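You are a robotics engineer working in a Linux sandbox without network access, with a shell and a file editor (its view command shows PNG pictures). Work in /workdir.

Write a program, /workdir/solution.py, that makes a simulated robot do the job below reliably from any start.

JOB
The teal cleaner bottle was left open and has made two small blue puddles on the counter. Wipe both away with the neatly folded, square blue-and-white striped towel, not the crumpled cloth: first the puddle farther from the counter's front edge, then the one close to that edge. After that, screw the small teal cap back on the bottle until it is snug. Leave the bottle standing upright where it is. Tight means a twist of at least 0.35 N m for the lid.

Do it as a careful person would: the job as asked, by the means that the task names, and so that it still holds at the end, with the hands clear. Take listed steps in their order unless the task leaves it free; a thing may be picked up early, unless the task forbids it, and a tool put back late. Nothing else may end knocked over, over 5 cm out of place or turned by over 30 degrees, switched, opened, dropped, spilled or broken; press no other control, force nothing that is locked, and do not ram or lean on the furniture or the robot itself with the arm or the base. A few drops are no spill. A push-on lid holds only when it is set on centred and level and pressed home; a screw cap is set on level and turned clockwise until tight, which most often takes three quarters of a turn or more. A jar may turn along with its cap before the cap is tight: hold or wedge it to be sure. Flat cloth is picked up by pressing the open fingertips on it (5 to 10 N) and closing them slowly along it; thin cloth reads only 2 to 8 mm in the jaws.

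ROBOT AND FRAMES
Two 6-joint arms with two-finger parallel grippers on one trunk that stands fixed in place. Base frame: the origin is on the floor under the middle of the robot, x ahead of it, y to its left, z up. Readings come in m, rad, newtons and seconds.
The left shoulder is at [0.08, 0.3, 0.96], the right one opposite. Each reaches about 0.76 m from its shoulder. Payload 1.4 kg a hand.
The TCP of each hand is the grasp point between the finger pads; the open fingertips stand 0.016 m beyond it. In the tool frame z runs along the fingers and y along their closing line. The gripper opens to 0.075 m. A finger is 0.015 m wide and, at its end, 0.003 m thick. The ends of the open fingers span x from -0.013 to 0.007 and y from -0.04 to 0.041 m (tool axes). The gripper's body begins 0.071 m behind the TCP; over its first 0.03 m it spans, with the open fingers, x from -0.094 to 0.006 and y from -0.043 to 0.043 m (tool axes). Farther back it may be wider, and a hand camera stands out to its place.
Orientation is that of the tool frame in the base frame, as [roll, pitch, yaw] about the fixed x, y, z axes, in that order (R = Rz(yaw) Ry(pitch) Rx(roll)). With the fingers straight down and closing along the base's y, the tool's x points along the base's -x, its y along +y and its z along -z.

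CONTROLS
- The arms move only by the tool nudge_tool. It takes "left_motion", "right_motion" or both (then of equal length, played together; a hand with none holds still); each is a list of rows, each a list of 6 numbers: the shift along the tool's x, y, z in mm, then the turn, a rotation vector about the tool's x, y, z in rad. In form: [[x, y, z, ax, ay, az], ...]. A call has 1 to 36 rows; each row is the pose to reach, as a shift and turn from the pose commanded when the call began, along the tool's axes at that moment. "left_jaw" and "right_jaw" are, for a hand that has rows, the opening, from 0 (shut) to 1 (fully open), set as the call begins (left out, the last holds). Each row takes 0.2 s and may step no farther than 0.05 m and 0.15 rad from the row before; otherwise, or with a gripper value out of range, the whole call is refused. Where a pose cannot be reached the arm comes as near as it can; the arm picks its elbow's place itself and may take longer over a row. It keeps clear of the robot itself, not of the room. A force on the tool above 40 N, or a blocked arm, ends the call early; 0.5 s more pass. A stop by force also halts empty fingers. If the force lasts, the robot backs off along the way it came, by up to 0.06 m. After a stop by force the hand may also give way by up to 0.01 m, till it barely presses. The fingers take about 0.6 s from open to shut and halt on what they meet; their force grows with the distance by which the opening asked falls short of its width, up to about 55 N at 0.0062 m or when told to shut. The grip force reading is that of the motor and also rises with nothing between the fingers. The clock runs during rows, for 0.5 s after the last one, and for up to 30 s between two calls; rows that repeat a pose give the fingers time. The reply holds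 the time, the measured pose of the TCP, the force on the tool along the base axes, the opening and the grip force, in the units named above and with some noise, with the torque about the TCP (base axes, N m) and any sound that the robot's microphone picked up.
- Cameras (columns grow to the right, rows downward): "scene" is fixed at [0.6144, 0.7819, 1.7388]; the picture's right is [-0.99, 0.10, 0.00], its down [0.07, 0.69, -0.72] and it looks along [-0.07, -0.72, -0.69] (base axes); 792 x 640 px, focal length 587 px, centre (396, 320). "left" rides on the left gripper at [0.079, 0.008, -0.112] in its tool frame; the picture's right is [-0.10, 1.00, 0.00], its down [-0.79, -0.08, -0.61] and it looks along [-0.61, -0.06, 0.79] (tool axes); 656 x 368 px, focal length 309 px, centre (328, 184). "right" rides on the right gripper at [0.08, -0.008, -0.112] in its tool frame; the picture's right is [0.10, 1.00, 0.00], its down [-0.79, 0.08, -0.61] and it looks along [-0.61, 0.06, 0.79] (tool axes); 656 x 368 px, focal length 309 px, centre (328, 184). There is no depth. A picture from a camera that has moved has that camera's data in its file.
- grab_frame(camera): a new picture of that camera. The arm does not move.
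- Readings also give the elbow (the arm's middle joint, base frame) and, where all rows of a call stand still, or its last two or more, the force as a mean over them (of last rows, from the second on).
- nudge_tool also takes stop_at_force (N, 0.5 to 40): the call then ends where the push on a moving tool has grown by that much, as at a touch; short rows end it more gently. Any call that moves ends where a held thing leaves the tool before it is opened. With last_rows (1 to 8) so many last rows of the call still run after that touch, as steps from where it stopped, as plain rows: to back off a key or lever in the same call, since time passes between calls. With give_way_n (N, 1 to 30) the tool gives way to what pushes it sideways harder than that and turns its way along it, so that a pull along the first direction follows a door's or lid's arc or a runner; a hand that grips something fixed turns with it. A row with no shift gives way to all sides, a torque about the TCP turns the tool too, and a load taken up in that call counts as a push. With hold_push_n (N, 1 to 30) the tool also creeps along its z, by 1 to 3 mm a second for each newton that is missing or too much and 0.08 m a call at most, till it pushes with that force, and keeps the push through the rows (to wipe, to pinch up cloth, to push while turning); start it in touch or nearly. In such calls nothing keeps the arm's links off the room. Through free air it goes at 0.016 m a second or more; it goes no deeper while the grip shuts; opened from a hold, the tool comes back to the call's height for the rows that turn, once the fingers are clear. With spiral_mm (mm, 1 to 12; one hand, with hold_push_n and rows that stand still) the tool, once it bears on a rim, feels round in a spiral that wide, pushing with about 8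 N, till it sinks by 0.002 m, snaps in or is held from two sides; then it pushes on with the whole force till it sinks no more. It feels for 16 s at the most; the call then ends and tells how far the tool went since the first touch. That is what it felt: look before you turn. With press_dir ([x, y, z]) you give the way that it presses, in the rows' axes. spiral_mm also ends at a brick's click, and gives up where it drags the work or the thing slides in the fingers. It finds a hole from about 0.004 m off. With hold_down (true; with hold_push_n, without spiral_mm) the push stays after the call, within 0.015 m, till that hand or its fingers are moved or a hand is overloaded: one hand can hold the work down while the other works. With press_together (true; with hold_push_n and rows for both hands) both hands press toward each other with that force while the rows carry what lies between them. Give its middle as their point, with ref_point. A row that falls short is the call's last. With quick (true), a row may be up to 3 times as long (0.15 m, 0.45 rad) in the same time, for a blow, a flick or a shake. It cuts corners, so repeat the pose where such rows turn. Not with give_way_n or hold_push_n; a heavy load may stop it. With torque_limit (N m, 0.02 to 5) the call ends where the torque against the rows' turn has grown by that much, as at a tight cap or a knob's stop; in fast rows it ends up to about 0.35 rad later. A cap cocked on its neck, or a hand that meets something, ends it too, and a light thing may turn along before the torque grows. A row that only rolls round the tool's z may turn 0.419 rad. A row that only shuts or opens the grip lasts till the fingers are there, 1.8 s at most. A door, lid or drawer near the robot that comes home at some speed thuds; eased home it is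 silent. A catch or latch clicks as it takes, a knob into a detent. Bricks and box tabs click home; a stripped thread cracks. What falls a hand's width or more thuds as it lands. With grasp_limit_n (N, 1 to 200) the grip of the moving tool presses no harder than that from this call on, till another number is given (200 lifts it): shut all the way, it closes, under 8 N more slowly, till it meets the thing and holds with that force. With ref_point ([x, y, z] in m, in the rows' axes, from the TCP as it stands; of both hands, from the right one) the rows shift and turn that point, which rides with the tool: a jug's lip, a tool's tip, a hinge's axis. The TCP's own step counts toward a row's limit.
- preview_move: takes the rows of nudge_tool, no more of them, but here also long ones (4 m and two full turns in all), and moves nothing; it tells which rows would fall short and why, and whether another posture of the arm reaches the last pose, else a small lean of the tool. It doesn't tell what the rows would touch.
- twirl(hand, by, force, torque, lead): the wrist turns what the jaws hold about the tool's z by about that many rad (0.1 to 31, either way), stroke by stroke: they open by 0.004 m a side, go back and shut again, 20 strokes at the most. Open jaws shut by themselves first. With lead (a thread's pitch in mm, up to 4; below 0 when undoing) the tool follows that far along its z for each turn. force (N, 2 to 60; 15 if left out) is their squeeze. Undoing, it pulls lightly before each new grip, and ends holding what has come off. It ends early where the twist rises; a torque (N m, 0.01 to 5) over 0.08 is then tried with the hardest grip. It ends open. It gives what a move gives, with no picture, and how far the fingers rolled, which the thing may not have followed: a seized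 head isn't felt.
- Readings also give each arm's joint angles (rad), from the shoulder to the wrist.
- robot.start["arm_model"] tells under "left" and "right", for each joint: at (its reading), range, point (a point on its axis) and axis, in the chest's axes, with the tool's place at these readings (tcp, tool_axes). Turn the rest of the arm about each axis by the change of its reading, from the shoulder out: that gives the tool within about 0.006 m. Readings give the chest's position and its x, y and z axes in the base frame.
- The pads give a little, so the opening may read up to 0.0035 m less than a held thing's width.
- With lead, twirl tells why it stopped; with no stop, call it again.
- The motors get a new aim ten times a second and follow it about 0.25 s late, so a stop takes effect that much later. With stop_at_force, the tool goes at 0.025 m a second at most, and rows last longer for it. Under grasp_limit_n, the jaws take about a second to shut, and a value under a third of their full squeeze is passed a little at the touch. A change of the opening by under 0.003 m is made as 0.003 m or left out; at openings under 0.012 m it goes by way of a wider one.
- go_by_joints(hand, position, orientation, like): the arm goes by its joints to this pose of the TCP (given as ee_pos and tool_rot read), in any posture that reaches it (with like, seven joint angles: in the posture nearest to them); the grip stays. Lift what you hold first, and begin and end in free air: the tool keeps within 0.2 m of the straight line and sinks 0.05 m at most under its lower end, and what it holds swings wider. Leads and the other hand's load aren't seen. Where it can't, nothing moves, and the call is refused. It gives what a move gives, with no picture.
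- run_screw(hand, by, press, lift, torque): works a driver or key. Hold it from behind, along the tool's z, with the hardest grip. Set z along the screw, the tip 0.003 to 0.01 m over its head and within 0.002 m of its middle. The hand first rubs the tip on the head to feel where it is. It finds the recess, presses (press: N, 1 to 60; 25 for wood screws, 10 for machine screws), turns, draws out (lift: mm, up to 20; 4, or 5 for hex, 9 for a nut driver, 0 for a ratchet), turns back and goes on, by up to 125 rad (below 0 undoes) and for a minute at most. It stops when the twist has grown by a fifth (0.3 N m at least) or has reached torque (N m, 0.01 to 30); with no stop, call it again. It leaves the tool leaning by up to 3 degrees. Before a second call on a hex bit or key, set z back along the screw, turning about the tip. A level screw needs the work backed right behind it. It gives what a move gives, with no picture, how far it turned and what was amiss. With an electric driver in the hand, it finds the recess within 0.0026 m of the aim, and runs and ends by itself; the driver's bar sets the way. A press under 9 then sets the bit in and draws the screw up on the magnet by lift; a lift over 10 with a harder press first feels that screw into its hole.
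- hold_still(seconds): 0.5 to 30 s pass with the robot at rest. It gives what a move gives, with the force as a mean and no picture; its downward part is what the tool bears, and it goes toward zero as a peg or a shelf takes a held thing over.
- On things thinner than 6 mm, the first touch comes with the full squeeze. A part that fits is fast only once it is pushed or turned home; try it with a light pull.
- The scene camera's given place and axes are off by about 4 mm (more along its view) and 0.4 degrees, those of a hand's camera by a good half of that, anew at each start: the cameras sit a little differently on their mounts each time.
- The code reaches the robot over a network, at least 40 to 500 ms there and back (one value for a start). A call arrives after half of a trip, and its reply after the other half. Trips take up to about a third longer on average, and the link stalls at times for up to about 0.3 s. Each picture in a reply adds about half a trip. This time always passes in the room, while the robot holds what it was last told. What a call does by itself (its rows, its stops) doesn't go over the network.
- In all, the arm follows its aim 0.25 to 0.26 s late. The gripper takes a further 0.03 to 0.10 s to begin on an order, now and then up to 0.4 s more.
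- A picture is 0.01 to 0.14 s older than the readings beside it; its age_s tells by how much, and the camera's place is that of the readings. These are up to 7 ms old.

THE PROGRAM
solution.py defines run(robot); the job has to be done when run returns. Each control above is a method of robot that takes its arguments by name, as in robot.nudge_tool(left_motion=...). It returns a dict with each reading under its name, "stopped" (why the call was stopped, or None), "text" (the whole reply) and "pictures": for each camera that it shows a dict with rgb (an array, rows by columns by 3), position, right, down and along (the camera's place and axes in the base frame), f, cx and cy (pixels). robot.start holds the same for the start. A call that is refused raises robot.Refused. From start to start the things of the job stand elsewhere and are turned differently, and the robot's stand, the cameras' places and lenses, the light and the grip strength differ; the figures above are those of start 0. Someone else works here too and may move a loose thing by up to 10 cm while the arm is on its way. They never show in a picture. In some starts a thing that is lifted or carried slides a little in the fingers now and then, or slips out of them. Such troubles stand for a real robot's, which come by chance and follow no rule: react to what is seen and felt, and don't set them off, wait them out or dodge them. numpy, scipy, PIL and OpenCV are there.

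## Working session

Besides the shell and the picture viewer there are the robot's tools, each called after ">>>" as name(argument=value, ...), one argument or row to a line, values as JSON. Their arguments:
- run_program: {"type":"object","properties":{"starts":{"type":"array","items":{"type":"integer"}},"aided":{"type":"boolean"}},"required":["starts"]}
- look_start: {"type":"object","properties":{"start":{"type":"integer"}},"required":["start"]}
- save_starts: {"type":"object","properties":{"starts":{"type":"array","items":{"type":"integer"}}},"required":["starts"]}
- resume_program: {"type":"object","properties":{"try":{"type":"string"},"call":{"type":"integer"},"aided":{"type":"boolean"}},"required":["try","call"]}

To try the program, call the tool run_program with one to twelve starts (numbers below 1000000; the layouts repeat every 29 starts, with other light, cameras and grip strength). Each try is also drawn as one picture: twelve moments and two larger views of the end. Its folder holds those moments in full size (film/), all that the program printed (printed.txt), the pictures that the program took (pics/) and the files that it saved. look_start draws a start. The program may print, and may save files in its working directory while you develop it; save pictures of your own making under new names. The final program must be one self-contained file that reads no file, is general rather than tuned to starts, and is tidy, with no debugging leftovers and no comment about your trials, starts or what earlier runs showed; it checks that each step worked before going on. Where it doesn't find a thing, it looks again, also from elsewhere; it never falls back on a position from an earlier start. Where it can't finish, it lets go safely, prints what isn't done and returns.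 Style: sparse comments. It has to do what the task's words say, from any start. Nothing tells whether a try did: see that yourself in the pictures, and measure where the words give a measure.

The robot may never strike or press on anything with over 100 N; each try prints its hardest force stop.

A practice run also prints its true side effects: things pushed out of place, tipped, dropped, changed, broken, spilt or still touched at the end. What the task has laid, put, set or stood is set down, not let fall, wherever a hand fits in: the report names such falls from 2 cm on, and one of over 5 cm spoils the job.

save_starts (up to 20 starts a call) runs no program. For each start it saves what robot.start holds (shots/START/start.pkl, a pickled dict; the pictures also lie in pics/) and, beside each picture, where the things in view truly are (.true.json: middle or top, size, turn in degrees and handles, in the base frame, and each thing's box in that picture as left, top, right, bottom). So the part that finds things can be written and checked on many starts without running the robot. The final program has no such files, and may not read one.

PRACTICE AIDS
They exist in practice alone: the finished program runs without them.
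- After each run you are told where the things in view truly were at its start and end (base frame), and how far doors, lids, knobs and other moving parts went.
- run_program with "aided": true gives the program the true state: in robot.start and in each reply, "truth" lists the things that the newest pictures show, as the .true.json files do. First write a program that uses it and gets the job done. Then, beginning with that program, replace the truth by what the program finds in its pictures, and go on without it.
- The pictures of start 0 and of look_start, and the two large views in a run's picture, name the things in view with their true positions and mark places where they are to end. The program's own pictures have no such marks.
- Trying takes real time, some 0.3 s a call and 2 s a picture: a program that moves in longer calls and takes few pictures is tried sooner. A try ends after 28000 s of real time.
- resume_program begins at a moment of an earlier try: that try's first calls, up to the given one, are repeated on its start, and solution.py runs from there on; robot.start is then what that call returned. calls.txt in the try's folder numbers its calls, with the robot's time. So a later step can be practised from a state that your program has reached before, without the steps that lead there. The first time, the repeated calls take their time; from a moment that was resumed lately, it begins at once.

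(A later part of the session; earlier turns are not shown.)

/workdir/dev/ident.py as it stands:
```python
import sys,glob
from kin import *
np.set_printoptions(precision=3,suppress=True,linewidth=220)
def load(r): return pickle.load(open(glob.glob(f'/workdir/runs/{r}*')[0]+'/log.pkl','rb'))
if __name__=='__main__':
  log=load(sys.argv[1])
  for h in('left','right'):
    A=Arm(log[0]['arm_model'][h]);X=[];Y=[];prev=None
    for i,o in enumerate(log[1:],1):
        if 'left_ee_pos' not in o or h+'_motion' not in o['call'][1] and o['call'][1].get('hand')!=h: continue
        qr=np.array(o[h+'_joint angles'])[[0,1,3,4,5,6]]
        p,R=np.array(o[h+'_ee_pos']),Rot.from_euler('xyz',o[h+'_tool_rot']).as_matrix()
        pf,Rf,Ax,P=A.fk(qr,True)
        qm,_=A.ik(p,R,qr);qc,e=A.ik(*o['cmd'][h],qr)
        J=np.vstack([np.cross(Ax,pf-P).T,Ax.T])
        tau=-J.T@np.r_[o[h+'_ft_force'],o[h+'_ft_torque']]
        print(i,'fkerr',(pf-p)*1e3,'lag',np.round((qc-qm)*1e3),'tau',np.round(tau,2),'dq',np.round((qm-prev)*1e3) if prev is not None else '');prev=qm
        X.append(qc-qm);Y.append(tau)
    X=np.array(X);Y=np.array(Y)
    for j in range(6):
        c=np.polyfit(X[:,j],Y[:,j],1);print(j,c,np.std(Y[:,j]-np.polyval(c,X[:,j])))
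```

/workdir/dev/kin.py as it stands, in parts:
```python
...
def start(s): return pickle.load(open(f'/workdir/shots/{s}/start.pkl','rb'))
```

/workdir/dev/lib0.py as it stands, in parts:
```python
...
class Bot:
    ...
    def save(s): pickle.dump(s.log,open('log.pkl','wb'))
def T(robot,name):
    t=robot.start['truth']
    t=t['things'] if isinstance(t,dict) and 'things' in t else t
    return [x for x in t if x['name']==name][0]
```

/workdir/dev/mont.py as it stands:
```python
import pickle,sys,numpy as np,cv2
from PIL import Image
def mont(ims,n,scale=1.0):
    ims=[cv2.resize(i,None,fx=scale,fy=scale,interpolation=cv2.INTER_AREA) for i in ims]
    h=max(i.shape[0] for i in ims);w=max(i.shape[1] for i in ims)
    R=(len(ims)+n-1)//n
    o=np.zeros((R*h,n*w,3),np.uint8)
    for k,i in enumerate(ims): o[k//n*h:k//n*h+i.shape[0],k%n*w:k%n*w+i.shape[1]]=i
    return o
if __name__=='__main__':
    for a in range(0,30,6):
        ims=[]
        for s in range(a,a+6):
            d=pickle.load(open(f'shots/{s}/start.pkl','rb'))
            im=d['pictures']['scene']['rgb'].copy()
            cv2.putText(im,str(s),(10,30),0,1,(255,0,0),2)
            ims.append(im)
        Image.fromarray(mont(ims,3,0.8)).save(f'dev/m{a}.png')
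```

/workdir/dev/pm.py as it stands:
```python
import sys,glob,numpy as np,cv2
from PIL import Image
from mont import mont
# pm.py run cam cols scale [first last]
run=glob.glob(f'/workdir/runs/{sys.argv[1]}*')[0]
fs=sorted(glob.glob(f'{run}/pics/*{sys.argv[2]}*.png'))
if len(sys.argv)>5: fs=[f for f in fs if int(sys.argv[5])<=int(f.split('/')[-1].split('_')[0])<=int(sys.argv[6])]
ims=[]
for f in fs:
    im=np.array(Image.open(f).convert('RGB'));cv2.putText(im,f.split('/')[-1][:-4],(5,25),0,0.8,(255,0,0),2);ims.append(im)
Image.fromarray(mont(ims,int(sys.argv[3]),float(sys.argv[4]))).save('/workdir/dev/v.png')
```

```bash
cd /workdir/dev; cat > p1_base.py <<'E'
import cv2
import numpy as np
from scipy.ndimage import map_coordinates
from scipy.optimize import least_squares
from scipy.spatial.transform import Rotation

# Sizes of the things and of the furniture, in m.
COUNTER = 0.914
CAP_R, CAP_H = 0.020, 0.024
NECK_R, BOTTLE_H = 0.0178, 0.248
BOTTLE_HALF = np.array([0.050, 0.031])
TOWEL_SIDE, TOWEL_H = 0.161, 0.017
JAW_SPAN = 0.075

UP = np.array([0.0, 0.0, 1.0])
rad = np.radians
norm = np.linalg.norm


class Trouble(Exception):
    pass


def rot(v):
    return Rotation.from_rotvec(v).as_matrix()


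def rotvec(R):
    return Rotation.from_matrix(R).as_rotvec()


def unit(v):
    return v / norm(v, axis=-1, keepdims=True)


def heading(angle):
    return np.array([np.cos(angle), np.sin(angle), 0.0])


def wrap(angle, period):
    return (angle + period / 2) % period - period / 2


def aim(yaw, pitch):
    """Tool axes with a level closing line and the fingers pitched below the horizon."""
    z = heading(yaw) * np.cos(pitch) - UP * np.sin(pitch)
    y = heading(yaw + np.pi / 2)
    return np.column_stack([np.cross(y, z), y, z])


E
cat > p2_view.py <<'E'
class View:
    """A picture with its camera."""

    def __init__(self, picture):
        self.rgb = picture["rgb"]
        self.img = self.rgb.astype(np.float32)
        self.f = picture["f"]
        self.centre = np.array([picture["cx"], picture["cy"]]) - 0.5
        self.pos = np.array(picture["position"], float)
        axes = np.column_stack([picture["right"], picture["down"], picture["along"]])
        self.R = Rotation.from_matrix(axes).as_matrix()
        self.size = np.array(self.rgb.shape[1::-1])
        self.hidden = np.zeros(self.rgb.shape[:2], np.uint8)
        r, g, b = cv2.GaussianBlur(self.img, (0, 0), 0.7).transpose(2, 0, 1)
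        green = np.clip(((g - r) / (g + r + 12) - 0.10) / 0.16, 0, 1)
        self.teal = green * np.clip((0.34 - np.abs(b - g) / (g + 12)) / 0.1, 0, 1)

    def project(self, points):
        d = (np.asarray(points) - self.pos) @ self.R
        return self.centre + self.f * d[..., :2] / np.maximum(d[..., 2:], 1e-3)

    def rays(self, uv):
        d = (np.asarray(uv, float) - self.centre) / self.f
        return np.concatenate([d, np.ones_like(d[..., :1])], -1) @ self.R.T

    def on_level(self, uv, z):
        d = self.rays(uv)
        return self.pos + d * (z - self.pos[2]) / np.minimum(d[..., 2:], -1e-6)

    def inside(self, uv, margin=1):
        return np.all((uv >= margin) & (uv <= self.size - 1 - margin), -1)

    def sample(self, layer, uv):
        return map_coordinates(layer, [uv[..., 1], uv[..., 0]], order=1, mode="nearest")

    def hide(self, points, grow=0):
        hull = cv2.convexHull(np.clip(self.project(points), -5000, 5000).astype(np.int32))
        cv2.fillConvexPoly(self.hidden, hull, 1)
        if grow:
            cv2.polylines(self.hidden, [hull], True, 1, 2 * grow)


def outline(view, foot, axis, radius, height, parts, bevel=0.0):
    """Picture points and outward normals of a cylinder's outline.

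    parts maps "top", "foot" and "side" to the share of each that is wanted."""
    toward = view.pos - foot
    level = toward @ axis
    flat = toward - level * axis
    u = unit(flat)
    v = np.cross(axis, u)
    tangent = np.arccos(min(0.99, radius / norm(flat)))
    points, along = [], []
    for name, h, r, far in (("top", height, radius - bevel, level > height), ("foot", 0.0, radius, level < 0)):
        if name in parts:
            a = np.linspace(-1, 1, 25) * parts[name]
            a = np.pi + a * (np.pi - tangent) if far else a * tangent
            c, s = np.cos(a)[:, None], np.sin(a)[:, None]
            points.append(foot + h * axis + r * (c * u + s * v))
            along.append(c * v - s * u)
    if "side" in parts:
        h = np.linspace(*parts["side"], 10)[:, None] * height
        for a in (tangent, -tangent):
            points.append(foot + h * axis + radius * (np.cos(a) * u + np.sin(a) * v))
            along.append(np.tile(axis, (10, 1)))
    points, along = np.vstack(points), np.vstack(along)
    uv = view.project(points)
    normals = unit(view.project(points + 1e-4 * along) - uv) @ [[0, 1], [-1, 0]]
    middle = view.project(foot + axis * height / 2)
    return uv, normals * np.sign(np.sum(normals * (uv - middle), 1))[:, None]


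def search_outline(view, shape, guess, reach):
    """The place within reach of the guess where the shape best borders a teal patch."""
    ray = unit(guess - view.pos)
    distance = norm(guess - view.pos)
    best = (-1.0, guess)
    pad = int(min(220, 1.3 * reach * view.f / distance)) + 2
    layer = np.pad(np.where(view.hidden > 0, np.nan, view.teal), 2 * pad + 8, constant_values=np.nan)
    for scale in np.exp(np.arange(-1, 1.01, 0.25) * min(reach / distance, 0.2)):
        place = view.pos + ray * distance * scale
        uv, normals = shape(place)
        score = np.zeros((2 * pad + 1, 2 * pad + 1), np.float32)
        gap = np.clip(0.0012 * view.f / distance, 1.5, 3.0)
        for point, normal in zip(uv, normals):
            if view.inside(point, 6 - pad):
                (u0, v0), (u1, v1) = np.round([point - gap * normal, point + gap * normal]).astype(int) + pad + 8
                n = 2 * pad + 1
                score += np.nan_to_num(layer[v0:v0 + n, u0:u0 + n] - layer[v1:v1 + n, u1:u1 + n])
        v, u = np.unravel_index(score.argmax(), score.shape)
        if score[v, u] / len(uv) > best[0]:
            moved = view.rays(view.project(place) + [u - pad, v - pad])
            best = (score[v, u] / len(uv), view.pos + moved * ((place - view.pos) @ view.R[:, 2]))
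    return best


def find_edges(view, uv, normals, reach):
    """For each point, how far along its normal teal gives way to something else, and a weight."""
    steps = np.arange(-reach - 3, reach + 3.01, 0.5)
    at = uv[:, None] + steps[None, :, None] * normals[:, None]
    colour = np.stack([view.sample(view.img[..., k], at) for k in range(3)], -1)
    teal = view.sample(view.teal, at)
    slope = norm(colour[:, 2:] - colour[:, :-2], axis=-1)[:, 5:-5]
    border = np.clip(teal[:, :-12] - teal[:, 12:], 0, 1)
    offsets = steps[6:-6]
    peak = (slope * border).argmax(1)
    rows = np.arange(len(uv))
    near = (np.abs(offsets - offsets[peak][:, None]) < 1.6) * slope ** 2 + 1e-9
    shift = (near * offsets).sum(1) / near.sum(1)
    weight = np.clip(slope[rows, peak] / 25, 0, 1) * (border[rows, peak] > 0.35)
    clear = view.inside(uv + shift[:, None] * normals, 3) & (view.sample(view.hidden, uv) == 0)
    return shift, weight * clear


def fit_outline(view, shape, start, spread):
    """Refines the shape's parameters on the picture's edges; also gives the share of edges that agree."""
    x = np.array(start, float)
    for reach in (5, 3, 2.5):
        uv, normals = shape(x)
        shift, weight = find_edges(view, uv, normals, reach)
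        edges = uv + shift[:, None] * normals

        def misses(y):
            return np.r_[weight * np.sum((shape(y)[0] - edges) * normals, 1) / 0.4, (y - start) / spread]

        x = least_squares(misses, x, loss="soft_l1", x_scale=spread, max_nfev=12).x
    off = np.abs(np.sum((shape(x)[0] - edges) * normals, 1))
    return x, np.mean((weight > 0.15) & (off < 1.2))


def neck_shape(view, axis=UP):
    return lambda top: outline(view, top - 0.016 * axis, axis, NECK_R, 0.016, {"top": 0.95, "side": (0.45, 0.92)})


def cap_shape(view, parts, axis=UP):
    def shape(x):
        a = axis if len(x) == 3 else unit(axis + np.r_[x[3:], 0])
        return outline(view, x[:3] - a * CAP_H / 2, a, CAP_R, CAP_H, parts, bevel=0.0008)

    return shape


STANDING_CAP = {"top": 0.9, "foot": 0.9, "side": (0.1, 0.85)}
HELD_CAP = {"top": 0.55, "foot": 0.97, "side": (0.02, 0.25)}


def locate(view, shape, guess, reach, least=0.5):
    score, place = search_outline(view, shape, guess, reach)
    if score < 0.3:
        return None
    place, share = fit_outline(view, shape, place, np.full(3, 0.02))
    return place if share >= least else None


E
cat > t1.py <<'E'
import pickle,sys,glob,time
from PIL import Image
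exec(open('p1_base.py').read()+open('p2_view.py').read())
from ident import load
from mont import mont
np.set_printoptions(precision=4,suppress=True,linewidth=200)
log=load('005');ims=[]
def draw(v,uvs,S=4,W=80):
    c=np.vstack(uvs).mean(0).astype(int);im=np.pad(v.rgb,((W*2,W*2),(W*2,W*2),(0,0)))[c[1]+W:c[1]+3*W,c[0]+W:c[0]+3*W]
    im=cv2.resize((255*(im/255)**0.7).astype(np.uint8),None,fx=S,fy=S,interpolation=cv2.INTER_CUBIC)
    for uv in uvs:
        for p in uv: cv2.circle(im,tuple(np.round((p-c+W+0.5)*S-0.5).astype(int).tolist()),1,(255,0,0),-1)
    return im
if __name__=='__main__':
  for i,o in enumerate(log):
    if 'right_ee_pos' in o: last=o
    if i and 'right' in o['pictures']:
        v=View(o['pictures']['right']);p=np.array(last['right_ee_pos']);R=Rotation.from_euler('xyz',last['right_tool_rot']).as_matrix();t=time.time()
        if i<40:
            sh=cap_shape(v,STANDING_CAP);s,x=search_outline(v,sh,np.array([0.55,-0.03,0.926]),0.03);y,q=fit_outline(v,sh,x,np.full(3,0.02));print(i,s,x,y,q,time.time()-t);ims.append(draw(v,[sh(y)[0]],3))
        elif i in(50,56,58):
            sh=cap_shape(v,HELD_CAP);s,x=search_outline(v,sh,p,0.015);y,q=fit_outline(v,sh,np.r_[x,0,0],np.r_[[0.02]*3,0.1,0.1]);print(i,s,R.T@(x-p),R.T@(y[:3]-p),y,q,time.time()-t);uv=[sh(y)[0]]
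            if i==58:
                sh=neck_shape(v);s,x=search_outline(v,sh,np.array([0.644,-0.222,1.162]),0.03);y,q=fit_outline(v,sh,x,np.full(3,0.02));print(i,s,x,y,q);uv.append(sh(y)[0])
            ims.append(draw(v,uv,3))
  Image.fromarray(mont(ims,4)).save('v.png')
E
python3 t1.py
```

```text
32 0.90501434 [ 0.5542 -0.027   0.9141] [ 0.5484 -0.0274  0.919 ] 0.9571428571428572 0.041372060775756836
34 0.80159867 [ 0.5501 -0.0292  0.922 ] [ 0.549  -0.0293  0.9225] 0.8428571428571429 0.04943990707397461
36 0.84652156 [ 0.5515 -0.0284  0.9225] [ 0.5495 -0.0286  0.923 ] 0.5857142857142857 0.058548688888549805
38 0.8121152 [ 0.5519 -0.0319  0.9223] [ 0.5506 -0.0315  0.9226] 0.44285714285714284 0.0795295238494873
50 0.8571634 [-0.001  -0.0022  0.0042] [ 0.0013 -0.0022  0.0002] [ 0.5405 -0.0339  0.9882 -0.0257 -0.0267] 0.7571428571428571 0.05461859703063965
56 0.9068289 [-0.0013 -0.0017  0.0039] [ 0.0019 -0.0019 -0.0011] [ 0.6407 -0.224   1.2096 -0.0477 -0.0513] 0.9285714285714286 0.05352926254272461
58 0.92211425 [ 0.0006 -0.0014  0.0005] [ 0.002  -0.0017 -0.0011] [ 0.6451 -0.2235  1.1819 -0.0117 -0.0473] 0.9571428571428572 0.05353426933288574
58 0.97061497 [ 0.6453 -0.2246  1.1451] [ 0.6452 -0.2247  1.1468] 0.8444444444444444
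```

View /workdir/dev/v.png

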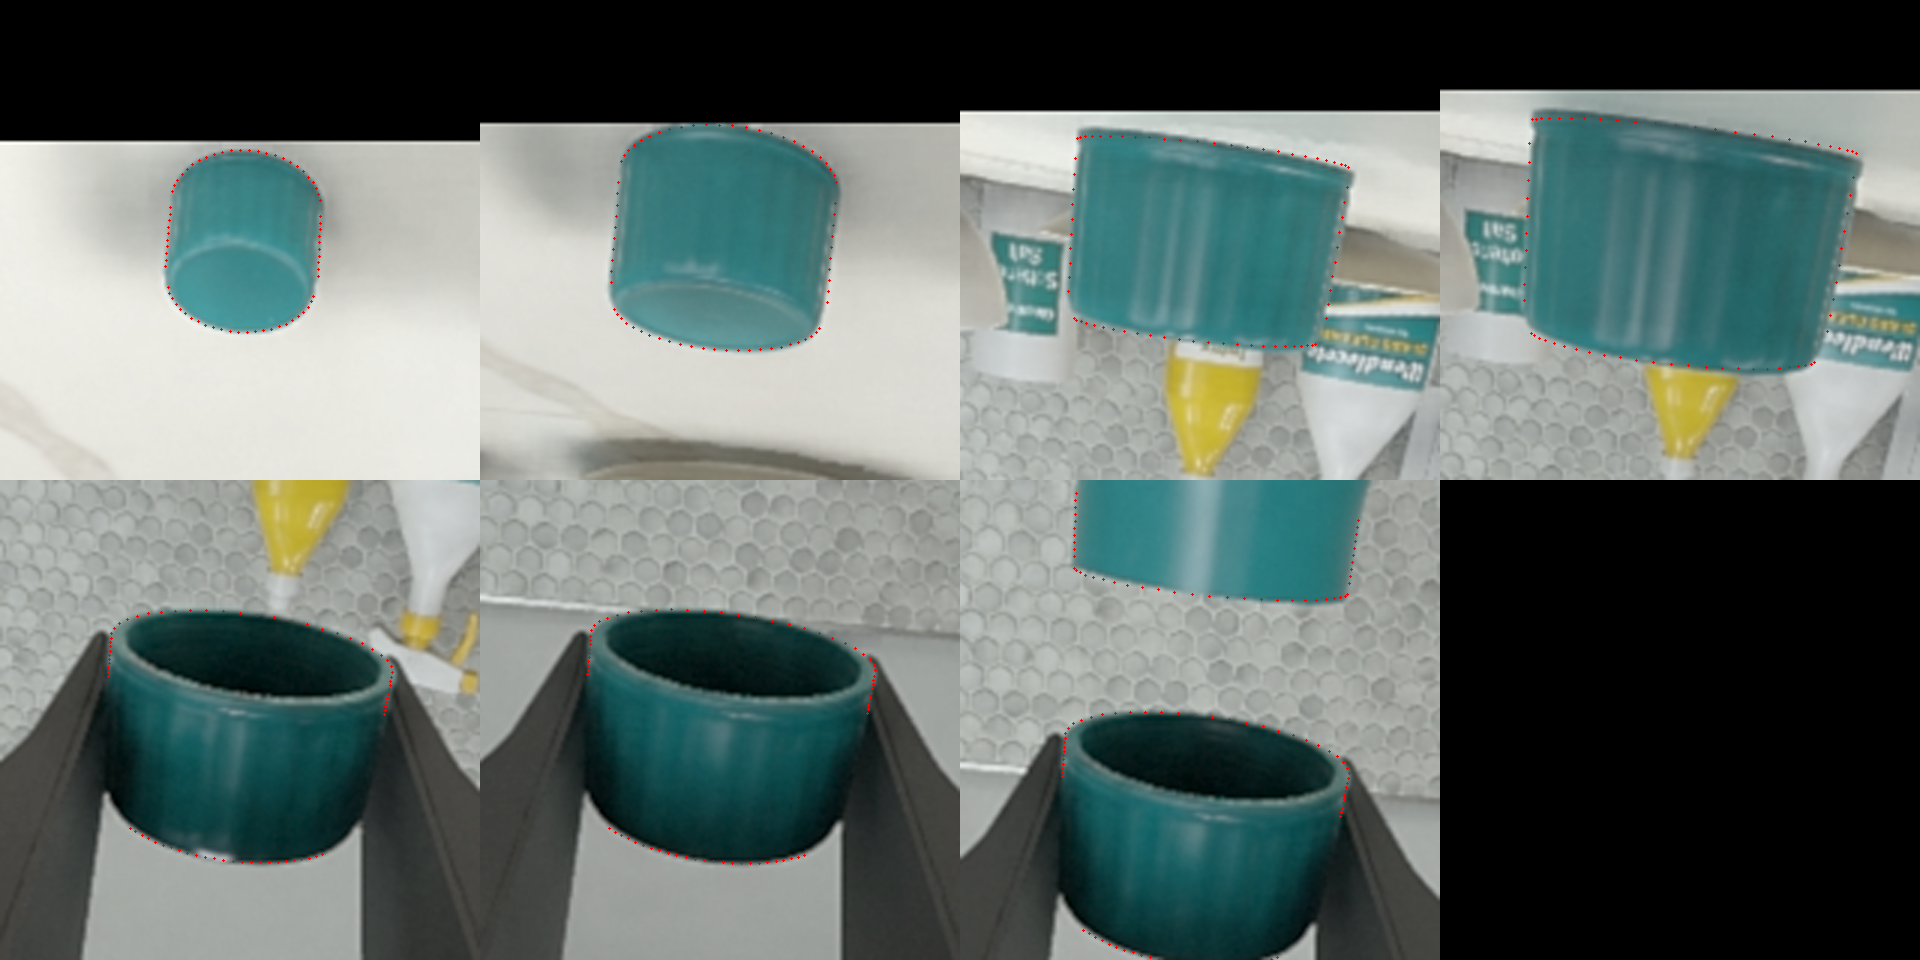

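```bash
cd /workdir/dev; cat > p3_hand.py <<'E'
class Hand:
    """One arm. Poses are true ones: the readings corrected by joint offsets that its camera measures."""

    JOINTS = [0, 1, 3, 4, 5, 6]
    STIFFNESS = np.array([80.0, 80.0, 80.0, 10.0, 10.0, 10.0])
    OFFSET_SPREAD = rad([0.4, 0.4, 0.4, 2.5, 2.5, 3.0])
    EASY = np.array([0.0, 0.4, 1.5, 0.0, 1.57, 0.0])

    def __init__(self, link, side):
        self.link, self.side = link, side
        model = link.reading["arm_model"][side]
        chest = np.array(link.reading["chest position"])
        self.q0 = np.array(model["at"])[self.JOINTS]
        self.axes = unit(np.array(model["axis"])[self.JOINTS])
        self.points = np.array(model["point"])[self.JOINTS] + chest
        self.low, self.high = (np.array(model["range"])[self.JOINTS] + [0.04, -0.04]).T
        self.low[2] = 0.3
        self.p0 = np.array(model["tcp"]) + chest
        self.R0 = Rotation.from_matrix(np.array(model["tool_axes"]).T).as_matrix()
        self.offsets = np.zeros(6)
        self.lines = []
        self.sent = self.read_pose()

    def get(self, name):
        return self.link.reading[f"{self.side}_{name}"]

    def angles(self):
        return np.array(self.get("joint angles"))[self.JOINTS]

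    def read_pose(self):
        return np.array(self.get("ee_pos")), Rotation.from_euler("xyz", self.get("tool_rot")).as_matrix()

    def chain(self, q):
        R, t, axes, points = np.eye(3), np.zeros(3), [], []
        for axis, point, turn in zip(self.axes, self.points, rot(self.axes * (q - self.q0)[:, None])):
            axes.append(R @ axis)
            points.append(R @ point + t)
            t = t + R @ (point - turn @ point)
            R = R @ turn
        return R @ self.p0 + t, R @ self.R0, np.array(axes), np.array(points)

    def fk(self, q):
        return self.chain(q)[:2]

    def jacobian(self, q):
        p, _, axes, points = self.chain(q)
        return np.vstack([np.cross(axes, p - points).T, axes.T])

    def ik(self, p, R, seed=None, strict=True):
        """Joint readings for a true pose, or None if it is out of reach."""
        q = self.EASY if seed is None else seed
        scale = np.array([1, 1, 1, 0.2, 0.2, 0.2])
        for _ in range(40):
            at, turned, axes, points = self.chain(q + self.offsets)
            miss = np.r_[p - at, rotvec(R @ turned.T)] * scale
            if norm(miss) < 1e-4:
                return q
            J = np.vstack([np.cross(axes, at - points).T, axes.T]) * scale[:, None]
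            step = np.linalg.solve(J.T @ J + 1e-5 * np.eye(6), J.T @ miss)
            q = np.clip(q + step * min(1, 0.4 / np.abs(step).max()), self.low, self.high)
        return None if strict else q

    def corrected(self, p, R, q):
        (a, A), (b, B) = self.fk(q), self.fk(q + self.offsets)
        return b + B @ A.T @ (p - a), B @ A.T @ R

    def pose(self):
        return self.corrected(*self.read_pose(), self.angles())

    def sent_angles(self):
        q = self.angles()
        for _ in range(4):
            at, turned = self.fk(q)
            J = self.jacobian(q)
            miss = np.r_[self.sent[0] - at, rotvec(self.sent[1] @ turned.T)]
            q = q + np.linalg.solve(J.T @ J + 1e-6 * np.eye(6), J.T @ miss)
        return q

    def look(self, picture=None, level=False):
        view = View(picture or self.link.picture(self.side))
        p, R = self.read_pose()
        half = self.get("grip_width") / 2
        for s in (-1, 1):
            finger = [(0.007, half + 0.001, 0.016), (0.007, half + 0.004, 0.016), (0.007, half + 0.027, -0.071),
                      (0.0, half + 0.022, -0.045), (-0.08, half + 0.001, -0.06), (-0.08, half + 0.03, -0.07)]
            view.hide(p + np.array(finger) * [1, s, 1] @ R.T)
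        view.hide(p + box([-0.09, -0.058, -0.1], [0.007, 0.058, -0.066]) @ R.T)
        if level:
            self.learn_offsets(view)
        view.pos, view.R = self.corrected(view.pos, view.R, self.angles())
        return view

    def learn_offsets(self, view):
        """Fits the joint offsets so that the room's straight edges run along the base axes."""
        normals, lengths = straight_edges(view)
        if len(lengths) < 6:
            return
        q = self.angles()
        if not self.lines:
            grid = rad(np.arange(-9, 9.1, 0.75))
            turns = np.stack(np.meshgrid(grid, grid, grid), -1).reshape(-1, 3)
            skew = np.abs(np.einsum("kij,nj->kni", rot(turns), normals)).min(2)
            best = turns[(np.exp(-0.5 * (skew / (0.008 + 0.3 / lengths)) ** 2) @ lengths).argmax()]
            self.offsets[3:] = np.linalg.lstsq(self.jacobian(q)[3:, 3:], best, rcond=0.1)[0]
        self.lines.append((q, normals @ self.fk(q)[1], lengths))
        for gate in (0.03, 0.015, 0.012):
            information, pull = np.diag(self.OFFSET_SPREAD ** -2.0), -self.offsets / self.OFFSET_SPREAD ** 2
            for angles, in_tool, lengths in self.lines:
                _, R, axes, _ = self.chain(angles + self.offsets)
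                n = in_tool @ R.T
                along = np.eye(3)[np.abs(n).argmin(1)]
                skew = np.sum(n * along, 1)
                weight = (1 / (0.003 + 1.5 * lengths ** -1.5)) ** 2 * np.exp(-(skew / (gate + 0.2 / lengths)) ** 2)
                A = np.cross(n, along)
                H, g = A.T @ (A * weight[:, None]), -A.T @ (skew * weight)
                # The arm also flexes a little differently in each posture.
                soften = np.linalg.inv(np.eye(3) + H * rad(0.4) ** 2)
                information = information + axes @ soften @ H @ axes.T
                pull = pull + axes @ soften @ g
            self.offsets = self.offsets + np.linalg.solve(information, pull)

    def send(self, path, jaw=None, **options):
        """Plays joint vectors as rows; stops at the first call that is cut short."""
        poses = [self.fk(q) for q in path]
        for i in range(0, len(poses), 36):
            p, R = self.sent
            part = poses[i:i + 36]
            rows = [np.r_[R.T @ (a - p) * 1000, rotvec(R.T @ A)].tolist() for a, A in part]
            if jaw is not None:
                options[f"{self.side}_jaw"] = float(np.clip(jaw / JAW_SPAN, 0, 1))
            reply = self.link.call("nudge_tool", **{f"{self.side}_motion": rows}, **options)
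            self.sent = part[-1]
            if reply["stopped"]:
                self.sent = self.read_pose()
                return reply["stopped"]
        return None

    def spaced(self, waypoints, step=0.035, turn=0.12):
        """Joint vectors from the commanded ones through the waypoints, close enough to be rows."""
        path, a = [], self.sent_angles()
        for b in waypoints:
            places = [self.fk(a + (b - a) * t) for t in np.linspace(0, 1, 5)]
            longest = max(max(norm(p1 - p0) / step, norm(rotvec(R1 @ R0.T)) / turn)
                          for (p0, R0), (p1, R1) in zip(places, places[1:]))
            n = int(4 * longest) + 1
            path += [a + (b - a) * (k + 1) / n for k in range(n)]
            a = b
        return path

    def solve(self, p, R, seed=None):
        q = self.ik(p, R, self.angles() if seed is None else seed)
        q = self.ik(p, R) if q is None else q
        if q is None:
            raise Trouble(f"the {self.side} hand cannot reach {np.round(p, 2)}")
        return q

    def swing(self, p, R, step=0.035, **options):
        return self.send(self.spaced([self.solve(p, R)], step), **options)

    def line(self, start, end):
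        (a, A), (b, B) = start, end
        turn = rotvec(B @ A.T)
        n = int(max(norm(b - a) / 0.03, norm(turn) / 0.11)) + 1
        path, q = [], self.angles()
        for t in np.arange(1, n + 1) / n:
            q = self.ik(a + (b - a) * t, rot(turn * t) @ A, q, strict=False)
            path.append(q)
        return path

    def move(self, p, R=None, step=0.035, **options):
        here = self.fk(self.sent_angles() + self.offsets)
        return self.send(self.spaced(self.line(here, (p, here[1] if R is None else R)), step), **options)

    def shift(self, by, rows=4, turn=(0, 0, 0), **options):
        """Moves the command on from where it is, so that the lag of the joints carries over."""
        q = self.sent_angles()
        p, R = self.fk(q + self.offsets)
        end = self.ik(p + by, rot(turn) @ R, q, strict=False)
        return self.send(self.spaced([q + (end - q) * (k + 1) / rows for k in range(rows)]), **options)

    def settle(self, p, R, point=np.zeros(3), flat=0.001, upright=0.003, tries=7):
        """Brings a point of the tool to p against the joints' friction."""
        for _ in range(tries):
            at, turned = self.pose()
            miss, turn = p - at - turned @ point, rotvec(R @ turned.T)
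            if norm(miss[:2]) < flat and abs(miss[2]) < upright and norm(turn) < rad(2):
                return True
            self.shift(miss * [1, 1, 0.7], turn=turn * 0.6 * (norm(turn) > rad(1)))
        return False

    def load(self, q, push):
        """The command that presses down with this force from the joint angles q."""
        return q - self.jacobian(q)[2] * push / self.STIFFNESS

    def grip(self, opening, force=None):
        options = {} if force is None else {"grasp_limit_n": force}
        self.send([self.sent_angles()] * 5, jaw=opening, **options)
        return self.get("grip_width")

    def anchor(self, p, R):
        """An absolute move, after which the commanded pose is known exactly."""
        p, R = self.fk(self.solve(p, R))
        self.link.call("go_by_joints", hand=self.side, position=p.tolist(),
                       orientation=Rotation.from_matrix(R).as_euler("xyz").tolist())
        self.sent = p, R


class Link:
    def __init__(self, robot):
        self.robot, self.reading = robot, robot.start

    def call(self, name, **arguments):
        self.reading = getattr(self.robot, name)(**arguments)
        return self.reading

    def picture(self, camera):
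        return self.robot.grab_frame(camera=camera)["pictures"][camera]


E
cat >> p2_view.py <<'E'
def box(low, high):
    return np.stack(np.meshgrid(*zip(low, high)), -1).reshape(-1, 3)


def straight_edges(view):
    """Normals of the planes through the camera and each straight edge, and the edges' lengths."""
    grey = np.clip(330 * (view.img.mean(2) / 255) ** 0.6, 0, 255).astype(np.uint8)
    found = cv2.createLineSegmentDetector(cv2.LSD_REFINE_STD, 0.8, 0.6, 1.0).detect(grey)[0]
    ends = np.zeros((0, 2, 2)) if found is None else found.reshape(-1, 2, 2)
    skip = cv2.dilate(view.hidden | (view.teal > 0.5), np.ones((15, 15), np.uint8))
    lengths = norm(ends[:, 0] - ends[:, 1], axis=1)
    covered = sum(view.sample(skip, ends[:, 0] * t + ends[:, 1] * (1 - t)) for t in (0.1, 0.5, 0.9))
    keep = (lengths > 18) & (covered < 2)
    return unit(np.cross(view.rays(ends[keep, 0]), view.rays(ends[keep, 1]))), lengths[keep]


E
cat > dbg.py <<'E'


# ---- development wrapper ----
import pickle, traceback, time
np.set_printoptions(precision=4, suppress=True, linewidth=200)
LOG = []
class Spy:
    def __init__(s, robot):
        s._r = robot; s.start = robot.start; s.Refused = robot.Refused; LOG.append(robot.start)
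    def __getattr__(s, name):
        def f(**k):
            o = getattr(s._r, name)(**k); o2 = dict(o); o2['call'] = (name, k); LOG.append(o2)
            if o.get('stopped'): print(f'  <{len(LOG)-1}> STOP', o['stopped'])
            for l in o['text'].split('\n'):
                if l and not l.startswith(('left_', 'right_', 'time', 'chest', 'taken', 'stopped', 'stops so', 'truth')) and 'joints allow' not in l: print(f'  <{len(LOG)-1}> TEXT', l[:200])
            return o
        return f
def TR(name):
    for o in LOG[::-1]:
        for x in o.get('truth', []):
            if x['name'] == name: return x
def say(*a):
    s = ''
    if 'truth' in LOG[-1]:
        b, c = TR('cleaner bottle'), TR('lid')
        s = f"| B {b['centre']} {b['yaw']} {b['tilt']} C {c['centre']} {c['yaw']} {c['tilt']}"
    print(f'<{len(LOG)-1}>', *a, s)
_run = run
def run(robot):
    try: _run(Spy(robot))
    finally:
        for o in LOG:
            for p in o.get('pictures', {}).values():
                if o is not LOG[0]: p['png'] = cv2.imencode('.png', p.pop('rgb'))[1]
        pickle.dump(LOG, open('log.pkl', 'wb'))
E
cat > e4.py <<'E'
def run(robot):
    link=Link(robot);h=Hand(link,'right');mm=lambda v:np.round(np.array(v)*1e3,1)
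    h.look(robot.start['pictures']['right'],True);say('off',np.degrees(h.offsets))
    B=np.r_[TR('cleaner bottle')['centre'][:2],1.148];C=np.array(TR('lid')['centre'])
    h.anchor(np.array([0.30,-0.3,0.9]),aim(0,rad(90)))
    h.move(np.array([0.28,-0.3,1.02]))
    P=rad(12);yaw=rad(0)
    h.swing(C+[-0.10,0,0.12],aim(0,rad(45)));v=h.look(level=True);say('off',np.degrees(h.offsets))
    c=locate(v,cap_shape(v,STANDING_CAP),C,0.03);say('cap',c)
    h.swing(c+[-0.03,0,0.08],aim(0,rad(35)));v=h.look(level=True)
    c=locate(v,cap_shape(v,STANDING_CAP),C,0.03);say('cap',c,np.degrees(h.offsets))
    R=aim(yaw,P);h.move(c+[-0.01,0,0.05],R);v=h.look(level=True);say('cap',locate(v,cap_shape(v,STANDING_CAP),C,0.03),np.degrees(h.offsets))
    g=c+[0,0,0.003];h.move(g+[0,0,0.004],R,step=0.01);h.settle(g,R,upright=0.0015);say('at',mm(h.pose()[0]-g))
    say(h.grip(0,25));h.move(g+[-0.005,0,0.08],step=0.015)
    def held(v):
        p,R=h.pose();sh=cap_shape(v,HELD_CAP);v.hidden[:]=0;s,x=search_outline(v,sh,p,0.015);y,q=fit_outline(v,sh,np.r_[x,0,0],np.r_[[0.02]*3,0.1,0.1])
        say('held',mm(R.T@(y[:3]-p)),'tilt',np.degrees(y[3:]),q,'at',y[:3]);return R.T@(y[:3]-p)
    held(h.look(level=True))
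    psi=np.arctan2(B[1]+0.3,B[0]-0.06)
    h.move(np.array([C[0]-0.05,C[1],1.22]));R=aim(psi,P)
    h.move(B+[0,0,0.06],R)
    for d in(0.6,-0.6,0):
        R=aim(psi+d,P);h.move(B+[0,0,0.035],R);h.settle(B+[0,0,0.033],R,flat=0.003,tries=3)
        v=h.look(level=True);t=held(v);n=locate(v,neck_shape(v),B,0.025);say('neck',n,np.degrees(h.offsets))
    for z in(0.022,0.018):
        h.settle(n+[0,0,z],R,t,flat=0.0007,upright=0.002)
        v=h.look();t=held(v);n2=locate(v,neck_shape(v),n,0.006);say('neck',n2);n=n if n2 is None else n2
    for k in range(9):
        p,Rn=h.pose();e=n-p-Rn@t
        h.shift(np.r_[e[:2]*(k<2),-0.004]);p,Rn=h.pose();h.look();say('down',mm(p+Rn@t-n),h.get('ft_force'))
    h.link.picture('scene')
    p,Rn=h.pose();z=(p+Rn@t)[2]
    def stroke(a0,a1,push,**k):
        qs=[];q=h.angles()
        for a in np.linspace(a0,a1,int(abs(a1-a0)/0.09)+2):
            R=aim(a,P);q=h.solve(np.r_[n[:2],z]-R@t,R,q);qs.append(h.load(q,push))
        return h.send(h.spaced(qs),**k)
    a0=psi
    for k in range(7):
        s=stroke(a0,psi-0.6,2,torque_limit=0.5);v=h.look();p,R=h.pose();say('stroke',k,np.degrees(np.arctan2(R[1,2],R[0,2])),mm(p+R@t-n),h.get('ft_force'),h.get('ft_torque'))
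        if s: break
        stroke(psi-0.6,psi-0.6,0);h.grip(0.062);a0=psi+0.6;h.look();say('open')
        stroke(psi-0.6,a0,0);h.settle(np.r_[n[:2],z],aim(a0,P),t,upright=0.002);v=h.look();say('back',locate(v,cap_shape(v,STANDING_CAP),np.r_[n[:2],z],0.01,0.2))
        h.grip(0,45);say('shut',h.get('grip_width'))
    h.link.picture('scene');h.grip(0.07);p,R=h.pose();h.move(p-0.08*heading(np.arctan2(R[1,2],R[0,2])));h.look();h.link.picture('scene');say('end')
E
cat > mk.sh <<'E'
#!/bin/bash
cd /workdir/dev; cat p1_base.py p2_view.py p3_hand.py "$@" > ../solution.py; python3 -m py_compile ../solution.py
E
chmod +x mk.sh; ./mk.sh e4.py dbg.py
```

```text
(no output)
```

>>> run_program(
  starts=[5],
  aided=true,
)

```text
start 5: the program ran to its end; ended at 199 s after 130 calls; force stops 0; side effects: folded tea towel was laid on the spill, not wiped over it; picture: runs/008_start5/film.png
truly, at the start (base frame, m): folded tea towel middle [0.68, 0.3, 0.922], turned -90.0 degrees; cleaner bottle middle [0.564, -0.193, 1.038], turned 2.0 degrees; lid middle [0.55, -0.08, 0.926], turned -90.0 degrees; utensil drawer middle [0.688, 0.228, 0.727], slid to 0.0 (shut 0.0, open 0.42); towel drawer middle [0.687, -0.44, 0.725], slid to 0.0 (shut 0.0, open 0.42); dish cloth middle [0.702, 0.532, 0.927], its own corners [[0.622, 0.569, 0.915], [0.635, 0.51, 0.916], [0.769, 0.43, 0.915], [0.778, 0.639, 0.915]], 53% lying open; mug middle [0.805, -0.38, 0.961], turned -120.0 degrees
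truly, at the end (base frame, m): folded tea towel middle [0.68, 0.3, 0.922], turned -90.0 degrees; cleaner bottle middle [0.564, -0.193, 1.038], turned 1.0 degrees; lid middle [0.564, -0.193, 1.156], turned -109.0 degrees; utensil drawer middle [0.688, 0.228, 0.727], slid to 0.0 (shut 0.0, open 0.42); mug middle [0.805, -0.38, 0.961], turned -120.0 degrees; dish cloth middle [0.702, 0.532, 0.927], its own corners [[0.622, 0.569, 0.915], [0.635, 0.51, 0.916], [0.769, 0.43, 0.915], [0.778, 0.639, 0.915]], 53% lying open; cereal bowl middle [0.91, -0.235, 0.948], turned -90.0 degrees
truly, parts that move: utensil drawer slides from 0 (shut) to 420 (open) mm: 0 at the start, 0 to 0 on the way, 0 at the end; towel drawer slides from 0 (shut) to 420 (open) mm: 0 at the start, 0 to 0 on the way, 0 at the end
 B [0.564, -0.194, 1.038] 2.0 0 C [0.564, -0.194, 1.157] -104.0 0
<74> open | B [0.564, -0.193, 1.038] 2.0 0 C [0.564, -0.193, 1.156] -105.0 0
<77> back [ 0.5491 -0.1889  1.1612] | B [0.564, -0.193, 1.038] 2.0 0 C [0.564, -0.193, 1.156] -105.0 0
<78> shut 0.0 | B [0.564, -0.193, 1.038] 2.0 0 C [0.564, -0.193, 1.156] -105.0 0
<80> stroke 2 -21.469446293907307 [-0.7  2.1 25.9] [-4.3, -2.2, -1.9] [0.05, -0.07, 0.07] | B [0.563, -0.195, 1.038] 2.0 1 C [0.562, -0.197, 1.157] -105.0 1
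<83> open | B [0.564, -0.193, 1.038] 2.0 0 C [0.564, -0.193, 1.156] -105.0 0
<87> back [ 0.549  -0.1893  1.1612] | B [0.564, -0.193, 1.038] 2.0 0 C [0.564, -0.193, 1.156] -105.0 0
<88> shut 0.0 | B [0.564, -0.194, 1.038] 2.0 0 C [0.564, -0.194, 1.157] -105.0 0
<90> stroke 3 -21.35382360465789 [ 0.1  2.1 25.9] [-1.0, -1.3, 0.7] [-0.03, -0.05, 0.12] | B [0.564, -0.195, 1.038] 1.0 1 C [0.563, -0.197, 1.157] -105.0 1
<93> open | B [0.564, -0.191, 1.038] 1.0 1 C [0.564, -0.188, 1.157] -105.0 1
<96> back [ 0.5491 -0.1892  1.1613] | B [0.564, -0.193, 1.038] 2.0 0 C [0.564, -0.193, 1.156] -105.0 0
<97> shut 0.0 | B [0.564, -0.193, 1.038] 2.0 0 C [0.564, -0.193, 1.156] -105.0 0
<99> stroke 4 -21.38932439124791 [ 0.6  1.3 26.1] [-2.3, -1.9, -0.1] [0.06, -0.05, 0.08] | B [0.564, -0.195, 1.038] 1.0 1 C [0.563, -0.197, 1.157] -106.0 1
<102> open | B [0.564, -0.193, 1.038] 1.0 0 C [0.564, -0.193, 1.156] -106.0 0
<105> back [ 0.5488 -0.1893  1.1611] | B [0.564, -0.193, 1.038] 1.0 0 C [0.564, -0.193, 1.156] -106.0 0
<106> shut 0.0 | B [0.564, -0.193, 1.038] 1.0 0 C [0.564, -0.193, 1.156] -106.0 0
<108> stroke 5 -21.304605174491908 [ 1.2  0.6 26.3] [0.6, 0.1, 2.3] [0.03, -0.06, 0.02] | B [0.564, -0.195, 1.038] 1.0 1 C [0.563, -0.197, 1.157] -107.0 1
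<111> open | B [0.564, -0.193, 1.038] 1.0 0 C [0.564, -0.193, 1.156] -107.0 0
<115> back [ 0.5488 -0.189   1.1612] | B [0.564, -0.193, 1.038] 1.0 0 C [0.564, -0.193, 1.156] -107.0 0
<116> shut 0.0 | B [0.564, -0.193, 1.038] 1.0 0 C [0.564, -0.193, 1.156] -107.0 0
<118> stroke 6 -21.476737930806976 [ 0.   1.7 26. ] [-3.4, -2.1, -2.7] [0.01, -0.08, 0.08] | B [0.564, -0.195, 1.038] 1.0 1 C [0.563, -0.197, 1.157] -108.0 1
<121> open | B [0.564, -0.193, 1.038] 1.0 0 C [0.564, -0.193, 1.156] -108.0 0
<124> back [ 0.5492 -0.1888  1.1615] | B [0.564, -0.193, 1.038] 1.0 0 C [0.564, -0.193, 1.156] -108.0 0
<125> shut 0.0 | B [0.564, -0.193, 1.038] 1.0 0 C [0.564, -0.193, 1.156] -109.0 0
<130> end | B [0.564, -0.193, 1.038] 1.0 0 C [0.564, -0.193, 1.156] -109.0 0
```

```bash
cd /workdir/dev; head -40 ../runs/008_start5/printed.txt | sed 's/, 1.038\]/]/' | cut -c1-200; ls ../runs/008_start5/pics/*right.png | wc -l; python3 pm.py 008 right 4 0.72 1 72
```

```text
<0> off [-0.0526  0.1027  0.1027  4.0111 -0.4141  2.943 ] | B [0.564, -0.193] 2.0 0 C [0.55, -0.08, 0.926] -90.0 0
<4> off [-0.1516  0.1119  0.1119  4.3712 -0.2125  3.3313] | B [0.564, -0.193] 2.0 0 C [0.55, -0.08, 0.926] -90.0 0
<4> cap [ 0.5425 -0.0718  0.9252] | B [0.564, -0.193] 2.0 0 C [0.55, -0.08, 0.926] -90.0 0
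<6> cap [ 0.5431 -0.0778  0.9265] [-0.3345  0.1153  0.1153  4.5057  0.018   3.1766] | B [0.564, -0.193] 2.0 0 C [0.55, -0.08, 0.926] -90.0 0
<8> cap None [-0.4482  0.117   0.117   4.5714  0.0589  2.9939] | B [0.564, -0.193] 2.0 0 C [0.55, -0.08, 0.926] -90.0 0
<11> at [-0.2  0.1 -0.6] | B [0.564, -0.193] 2.0 0 C [0.55, -0.08, 0.926] -90.0 0
<12> 0.0376 | B [0.564, -0.193] 2.0 0 C [0.55, -0.078, 0.926] -90.0 0
<14> held [-1.8  0.1 -6.3] tilt [-0.3805 -0.561 ] 0.7285714285714285 at [ 0.5341 -0.0784  1.0027] | B [0.564, -0.193] 2.0 0 C [0.546, -0.08, 0.996] -90.0 2
<19> held [-3.7  0.1 -4.7] tilt [0.3227 2.3007] 0.7571428571428571 at [ 0.5602 -0.1952  1.1858] | B [0.564, -0.193] 2.0 0 C [0.572, -0.202, 1.178] -47.0 1
<19> neck [ 0.5507 -0.186   1.1536] [-0.4234  0.1199  0.1199  4.6829  0.0083  2.9803] | B [0.564, -0.193] 2.0 0 C [0.572, -0.202, 1.178] -47.0 1
<22> held [ 0.4  0.6 -8.6] tilt [-3.0598  1.0853] 0.9428571428571428 at [ 0.5557 -0.1901  1.1852] | B [0.564, -0.193] 2.0 0 C [0.57, -0.192, 1.181] -116.0 0
<22> neck [ 0.5547 -0.1925  1.1533] [-0.4263  0.1204  0.1204  4.7039 -0.0094  2.9604] | B [0.564, -0.193] 2.0 0 C [0.57, -0.192, 1.181] -116.0 0
<25> held [ 0.6  0.2 -8.9] tilt [-2.3898 -0.6392] 0.9142857142857143 at [ 0.5552 -0.1942  1.1819] | B [0.564, -0.193] 2.0 0 C [0.569, -0.196, 1.176] -82.0 1
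<25> neck [ 0.5549 -0.1897  1.1551] [-0.4107  0.1212  0.1212  4.7342  0.0073  3.0085] | B [0.564, -0.193] 2.0 0 C [0.569, -0.196, 1.176] -82.0 1
<33> held [ 0.1  0.1 -8.3] tilt [-3.7874 -0.7599] 0.9285714285714286 at [ 0.5562 -0.1893  1.1797] | B [0.564, -0.193] 2.0 0 C [0.57, -0.194, 1.174] -82.0 1
<33> neck [ 0.5543 -0.1873  1.1546] | B [0.564, -0.193] 2.0 0 C [0.57, -0.194, 1.174] -82.0 1
<41> held [ 0.3  0.1 -8.8] tilt [-4.8907 -1.1719] 0.9285714285714286 at [ 0.5556 -0.1867  1.1782] | B [0.564, -0.193] 2.0 0 C [0.57, -0.189, 1.175] -81.0 2
<41> neck [ 0.5545 -0.1882  1.1531] | B [0.564, -0.193] 2.0 0 C [0.57, -0.189, 1.175] -81.0 2
<43> down [ 1.   1.6 25.2] [1.8, 0.9, 6.5] | B [0.564, -0.193] 2.0 0 C [0.57, -0.19, 1.175] -81.0 2
<45> down [ 1.5  0.9 25.2] [2.9, 0.6, 6.9] | B [0.564, -0.193] 2.0 0 C [0.57, -0.189, 1.175] -81.0 3
<47> down [ 1.2  0.4 25.3] [2.0, 1.0, 7.2] | B [0.564, -0.193] 2.0 0 C [0.57, -0.19, 1.175] -81.0 4
<49> down [ 1.9  0.5 25.1] [0.7, 0.6, 6.7] | B [0.564, -0.193] 2.0 0 C [0.571, -0.189, 1.175] -81.0 4
<51> down [ 1.9  0.6 25. ] [1.4, 0.6, 7.7] | B [0.564, -0.193] 2.0 0 C [0.571, -0.189, 1.175] -81.0 5
<53> down [ 1.9  0.5 25. ] [-0.3, 1.2, 8.4] | B [0.564, -0.193] 2.0 0 C [0.571, -0.189, 1.176] -81.0 6
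<55> down [ 2.1  0.7 25.1] [2.5, 1.1, 6.8] | B [0.564, -0.193] 2.0 0 C [0.571, -0.189, 1.176] -81.0 7
<57> down [ 2.7  1.2 25.1] [2.0, 0.2, 8.4] | B [0.564, -0.193] 2.0 0 C [0.572, -0.189, 1.176] -81.0 7
<59> down [ 3.5  1.3 24.9] [0.8, 0.1, 8.6] | B [0.564, -0.193] 2.0 0 C [0.573, -0.189, 1.176] -81.0 8
<62> stroke 0 -22.680722368069006 [-2.2 -3.1 24.1] [-6.7, -4.4, -3.1] [0.05, 0.01, 0.1] | B [0.564, -0.193] 2.0 0 C [0.567, -0.193, 1.174] -116.0 1
<65> open | B [0.564, -0.193] 2.0 0 C [0.564, -0.193, 1.156] -104.0 0
<68> back [ 0.5489 -0.1896  1.161 ] | B [0.564, -0.193] 2.0 0 C [0.564, -0.193, 1.156] -104.0 0
<69> shut 0.0 | B [0.564, -0.193] 2.0 0 C [0.564, -0.193, 1.156] -104.0 0
<71> stroke 1 -21.351875012617594 [ 0.2  1.1 26. ] [1.0, -0.4, 1.7] [0.07, -0.07, 0.01] | B [0.564, -0.194] 2.0 0 C [0.564, -0.194, 1.157] -104.0 0
<74> open | B [0.564, -0.193] 2.0 0 C [0.564, -0.193, 1.156] -105.0 0
<77> back [ 0.5491 -0.1889  1.1612] | B [0.564, -0.193] 2.0 0 C [0.564, -0.193, 1.156] -105.0 0
<78> shut 0.0 | B [0.564, -0.193] 2.0 0 C [0.564, -0.193, 1.156] -105.0 0
<80> stroke 2 -21.469446293907307 [-0.7  2.1 25.9] [-4.3, -2.2, -1.9] [0.05, -0.07, 0.07] | B [0.563, -0.195] 2.0 1 C [0.562, -0.197, 1.157] -105.0 1
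<83> open | B [0.564, -0.193] 2.0 0 C [0.564, -0.193, 1.156] -105.0 0
<87> back [ 0.549  -0.1893  1.1612] | B [0.564, -0.193] 2.0 0 C [0.564, -0.193, 1.156] -105.0 0
<88> shut 0.0 | B [0.564, -0.194] 2.0 0 C [0.564, -0.194, 1.157] -105.0 0
<90> stroke 3 -21.35382360465789 [ 0.1  2.1 25.9] [-1.0, -1.3, 0.7] [-0.03, -0.05, 0.12] | B [0.564, -0.195] 1.0 1 C [0.563, -0.197, 1.157] -105.0 1
41
```

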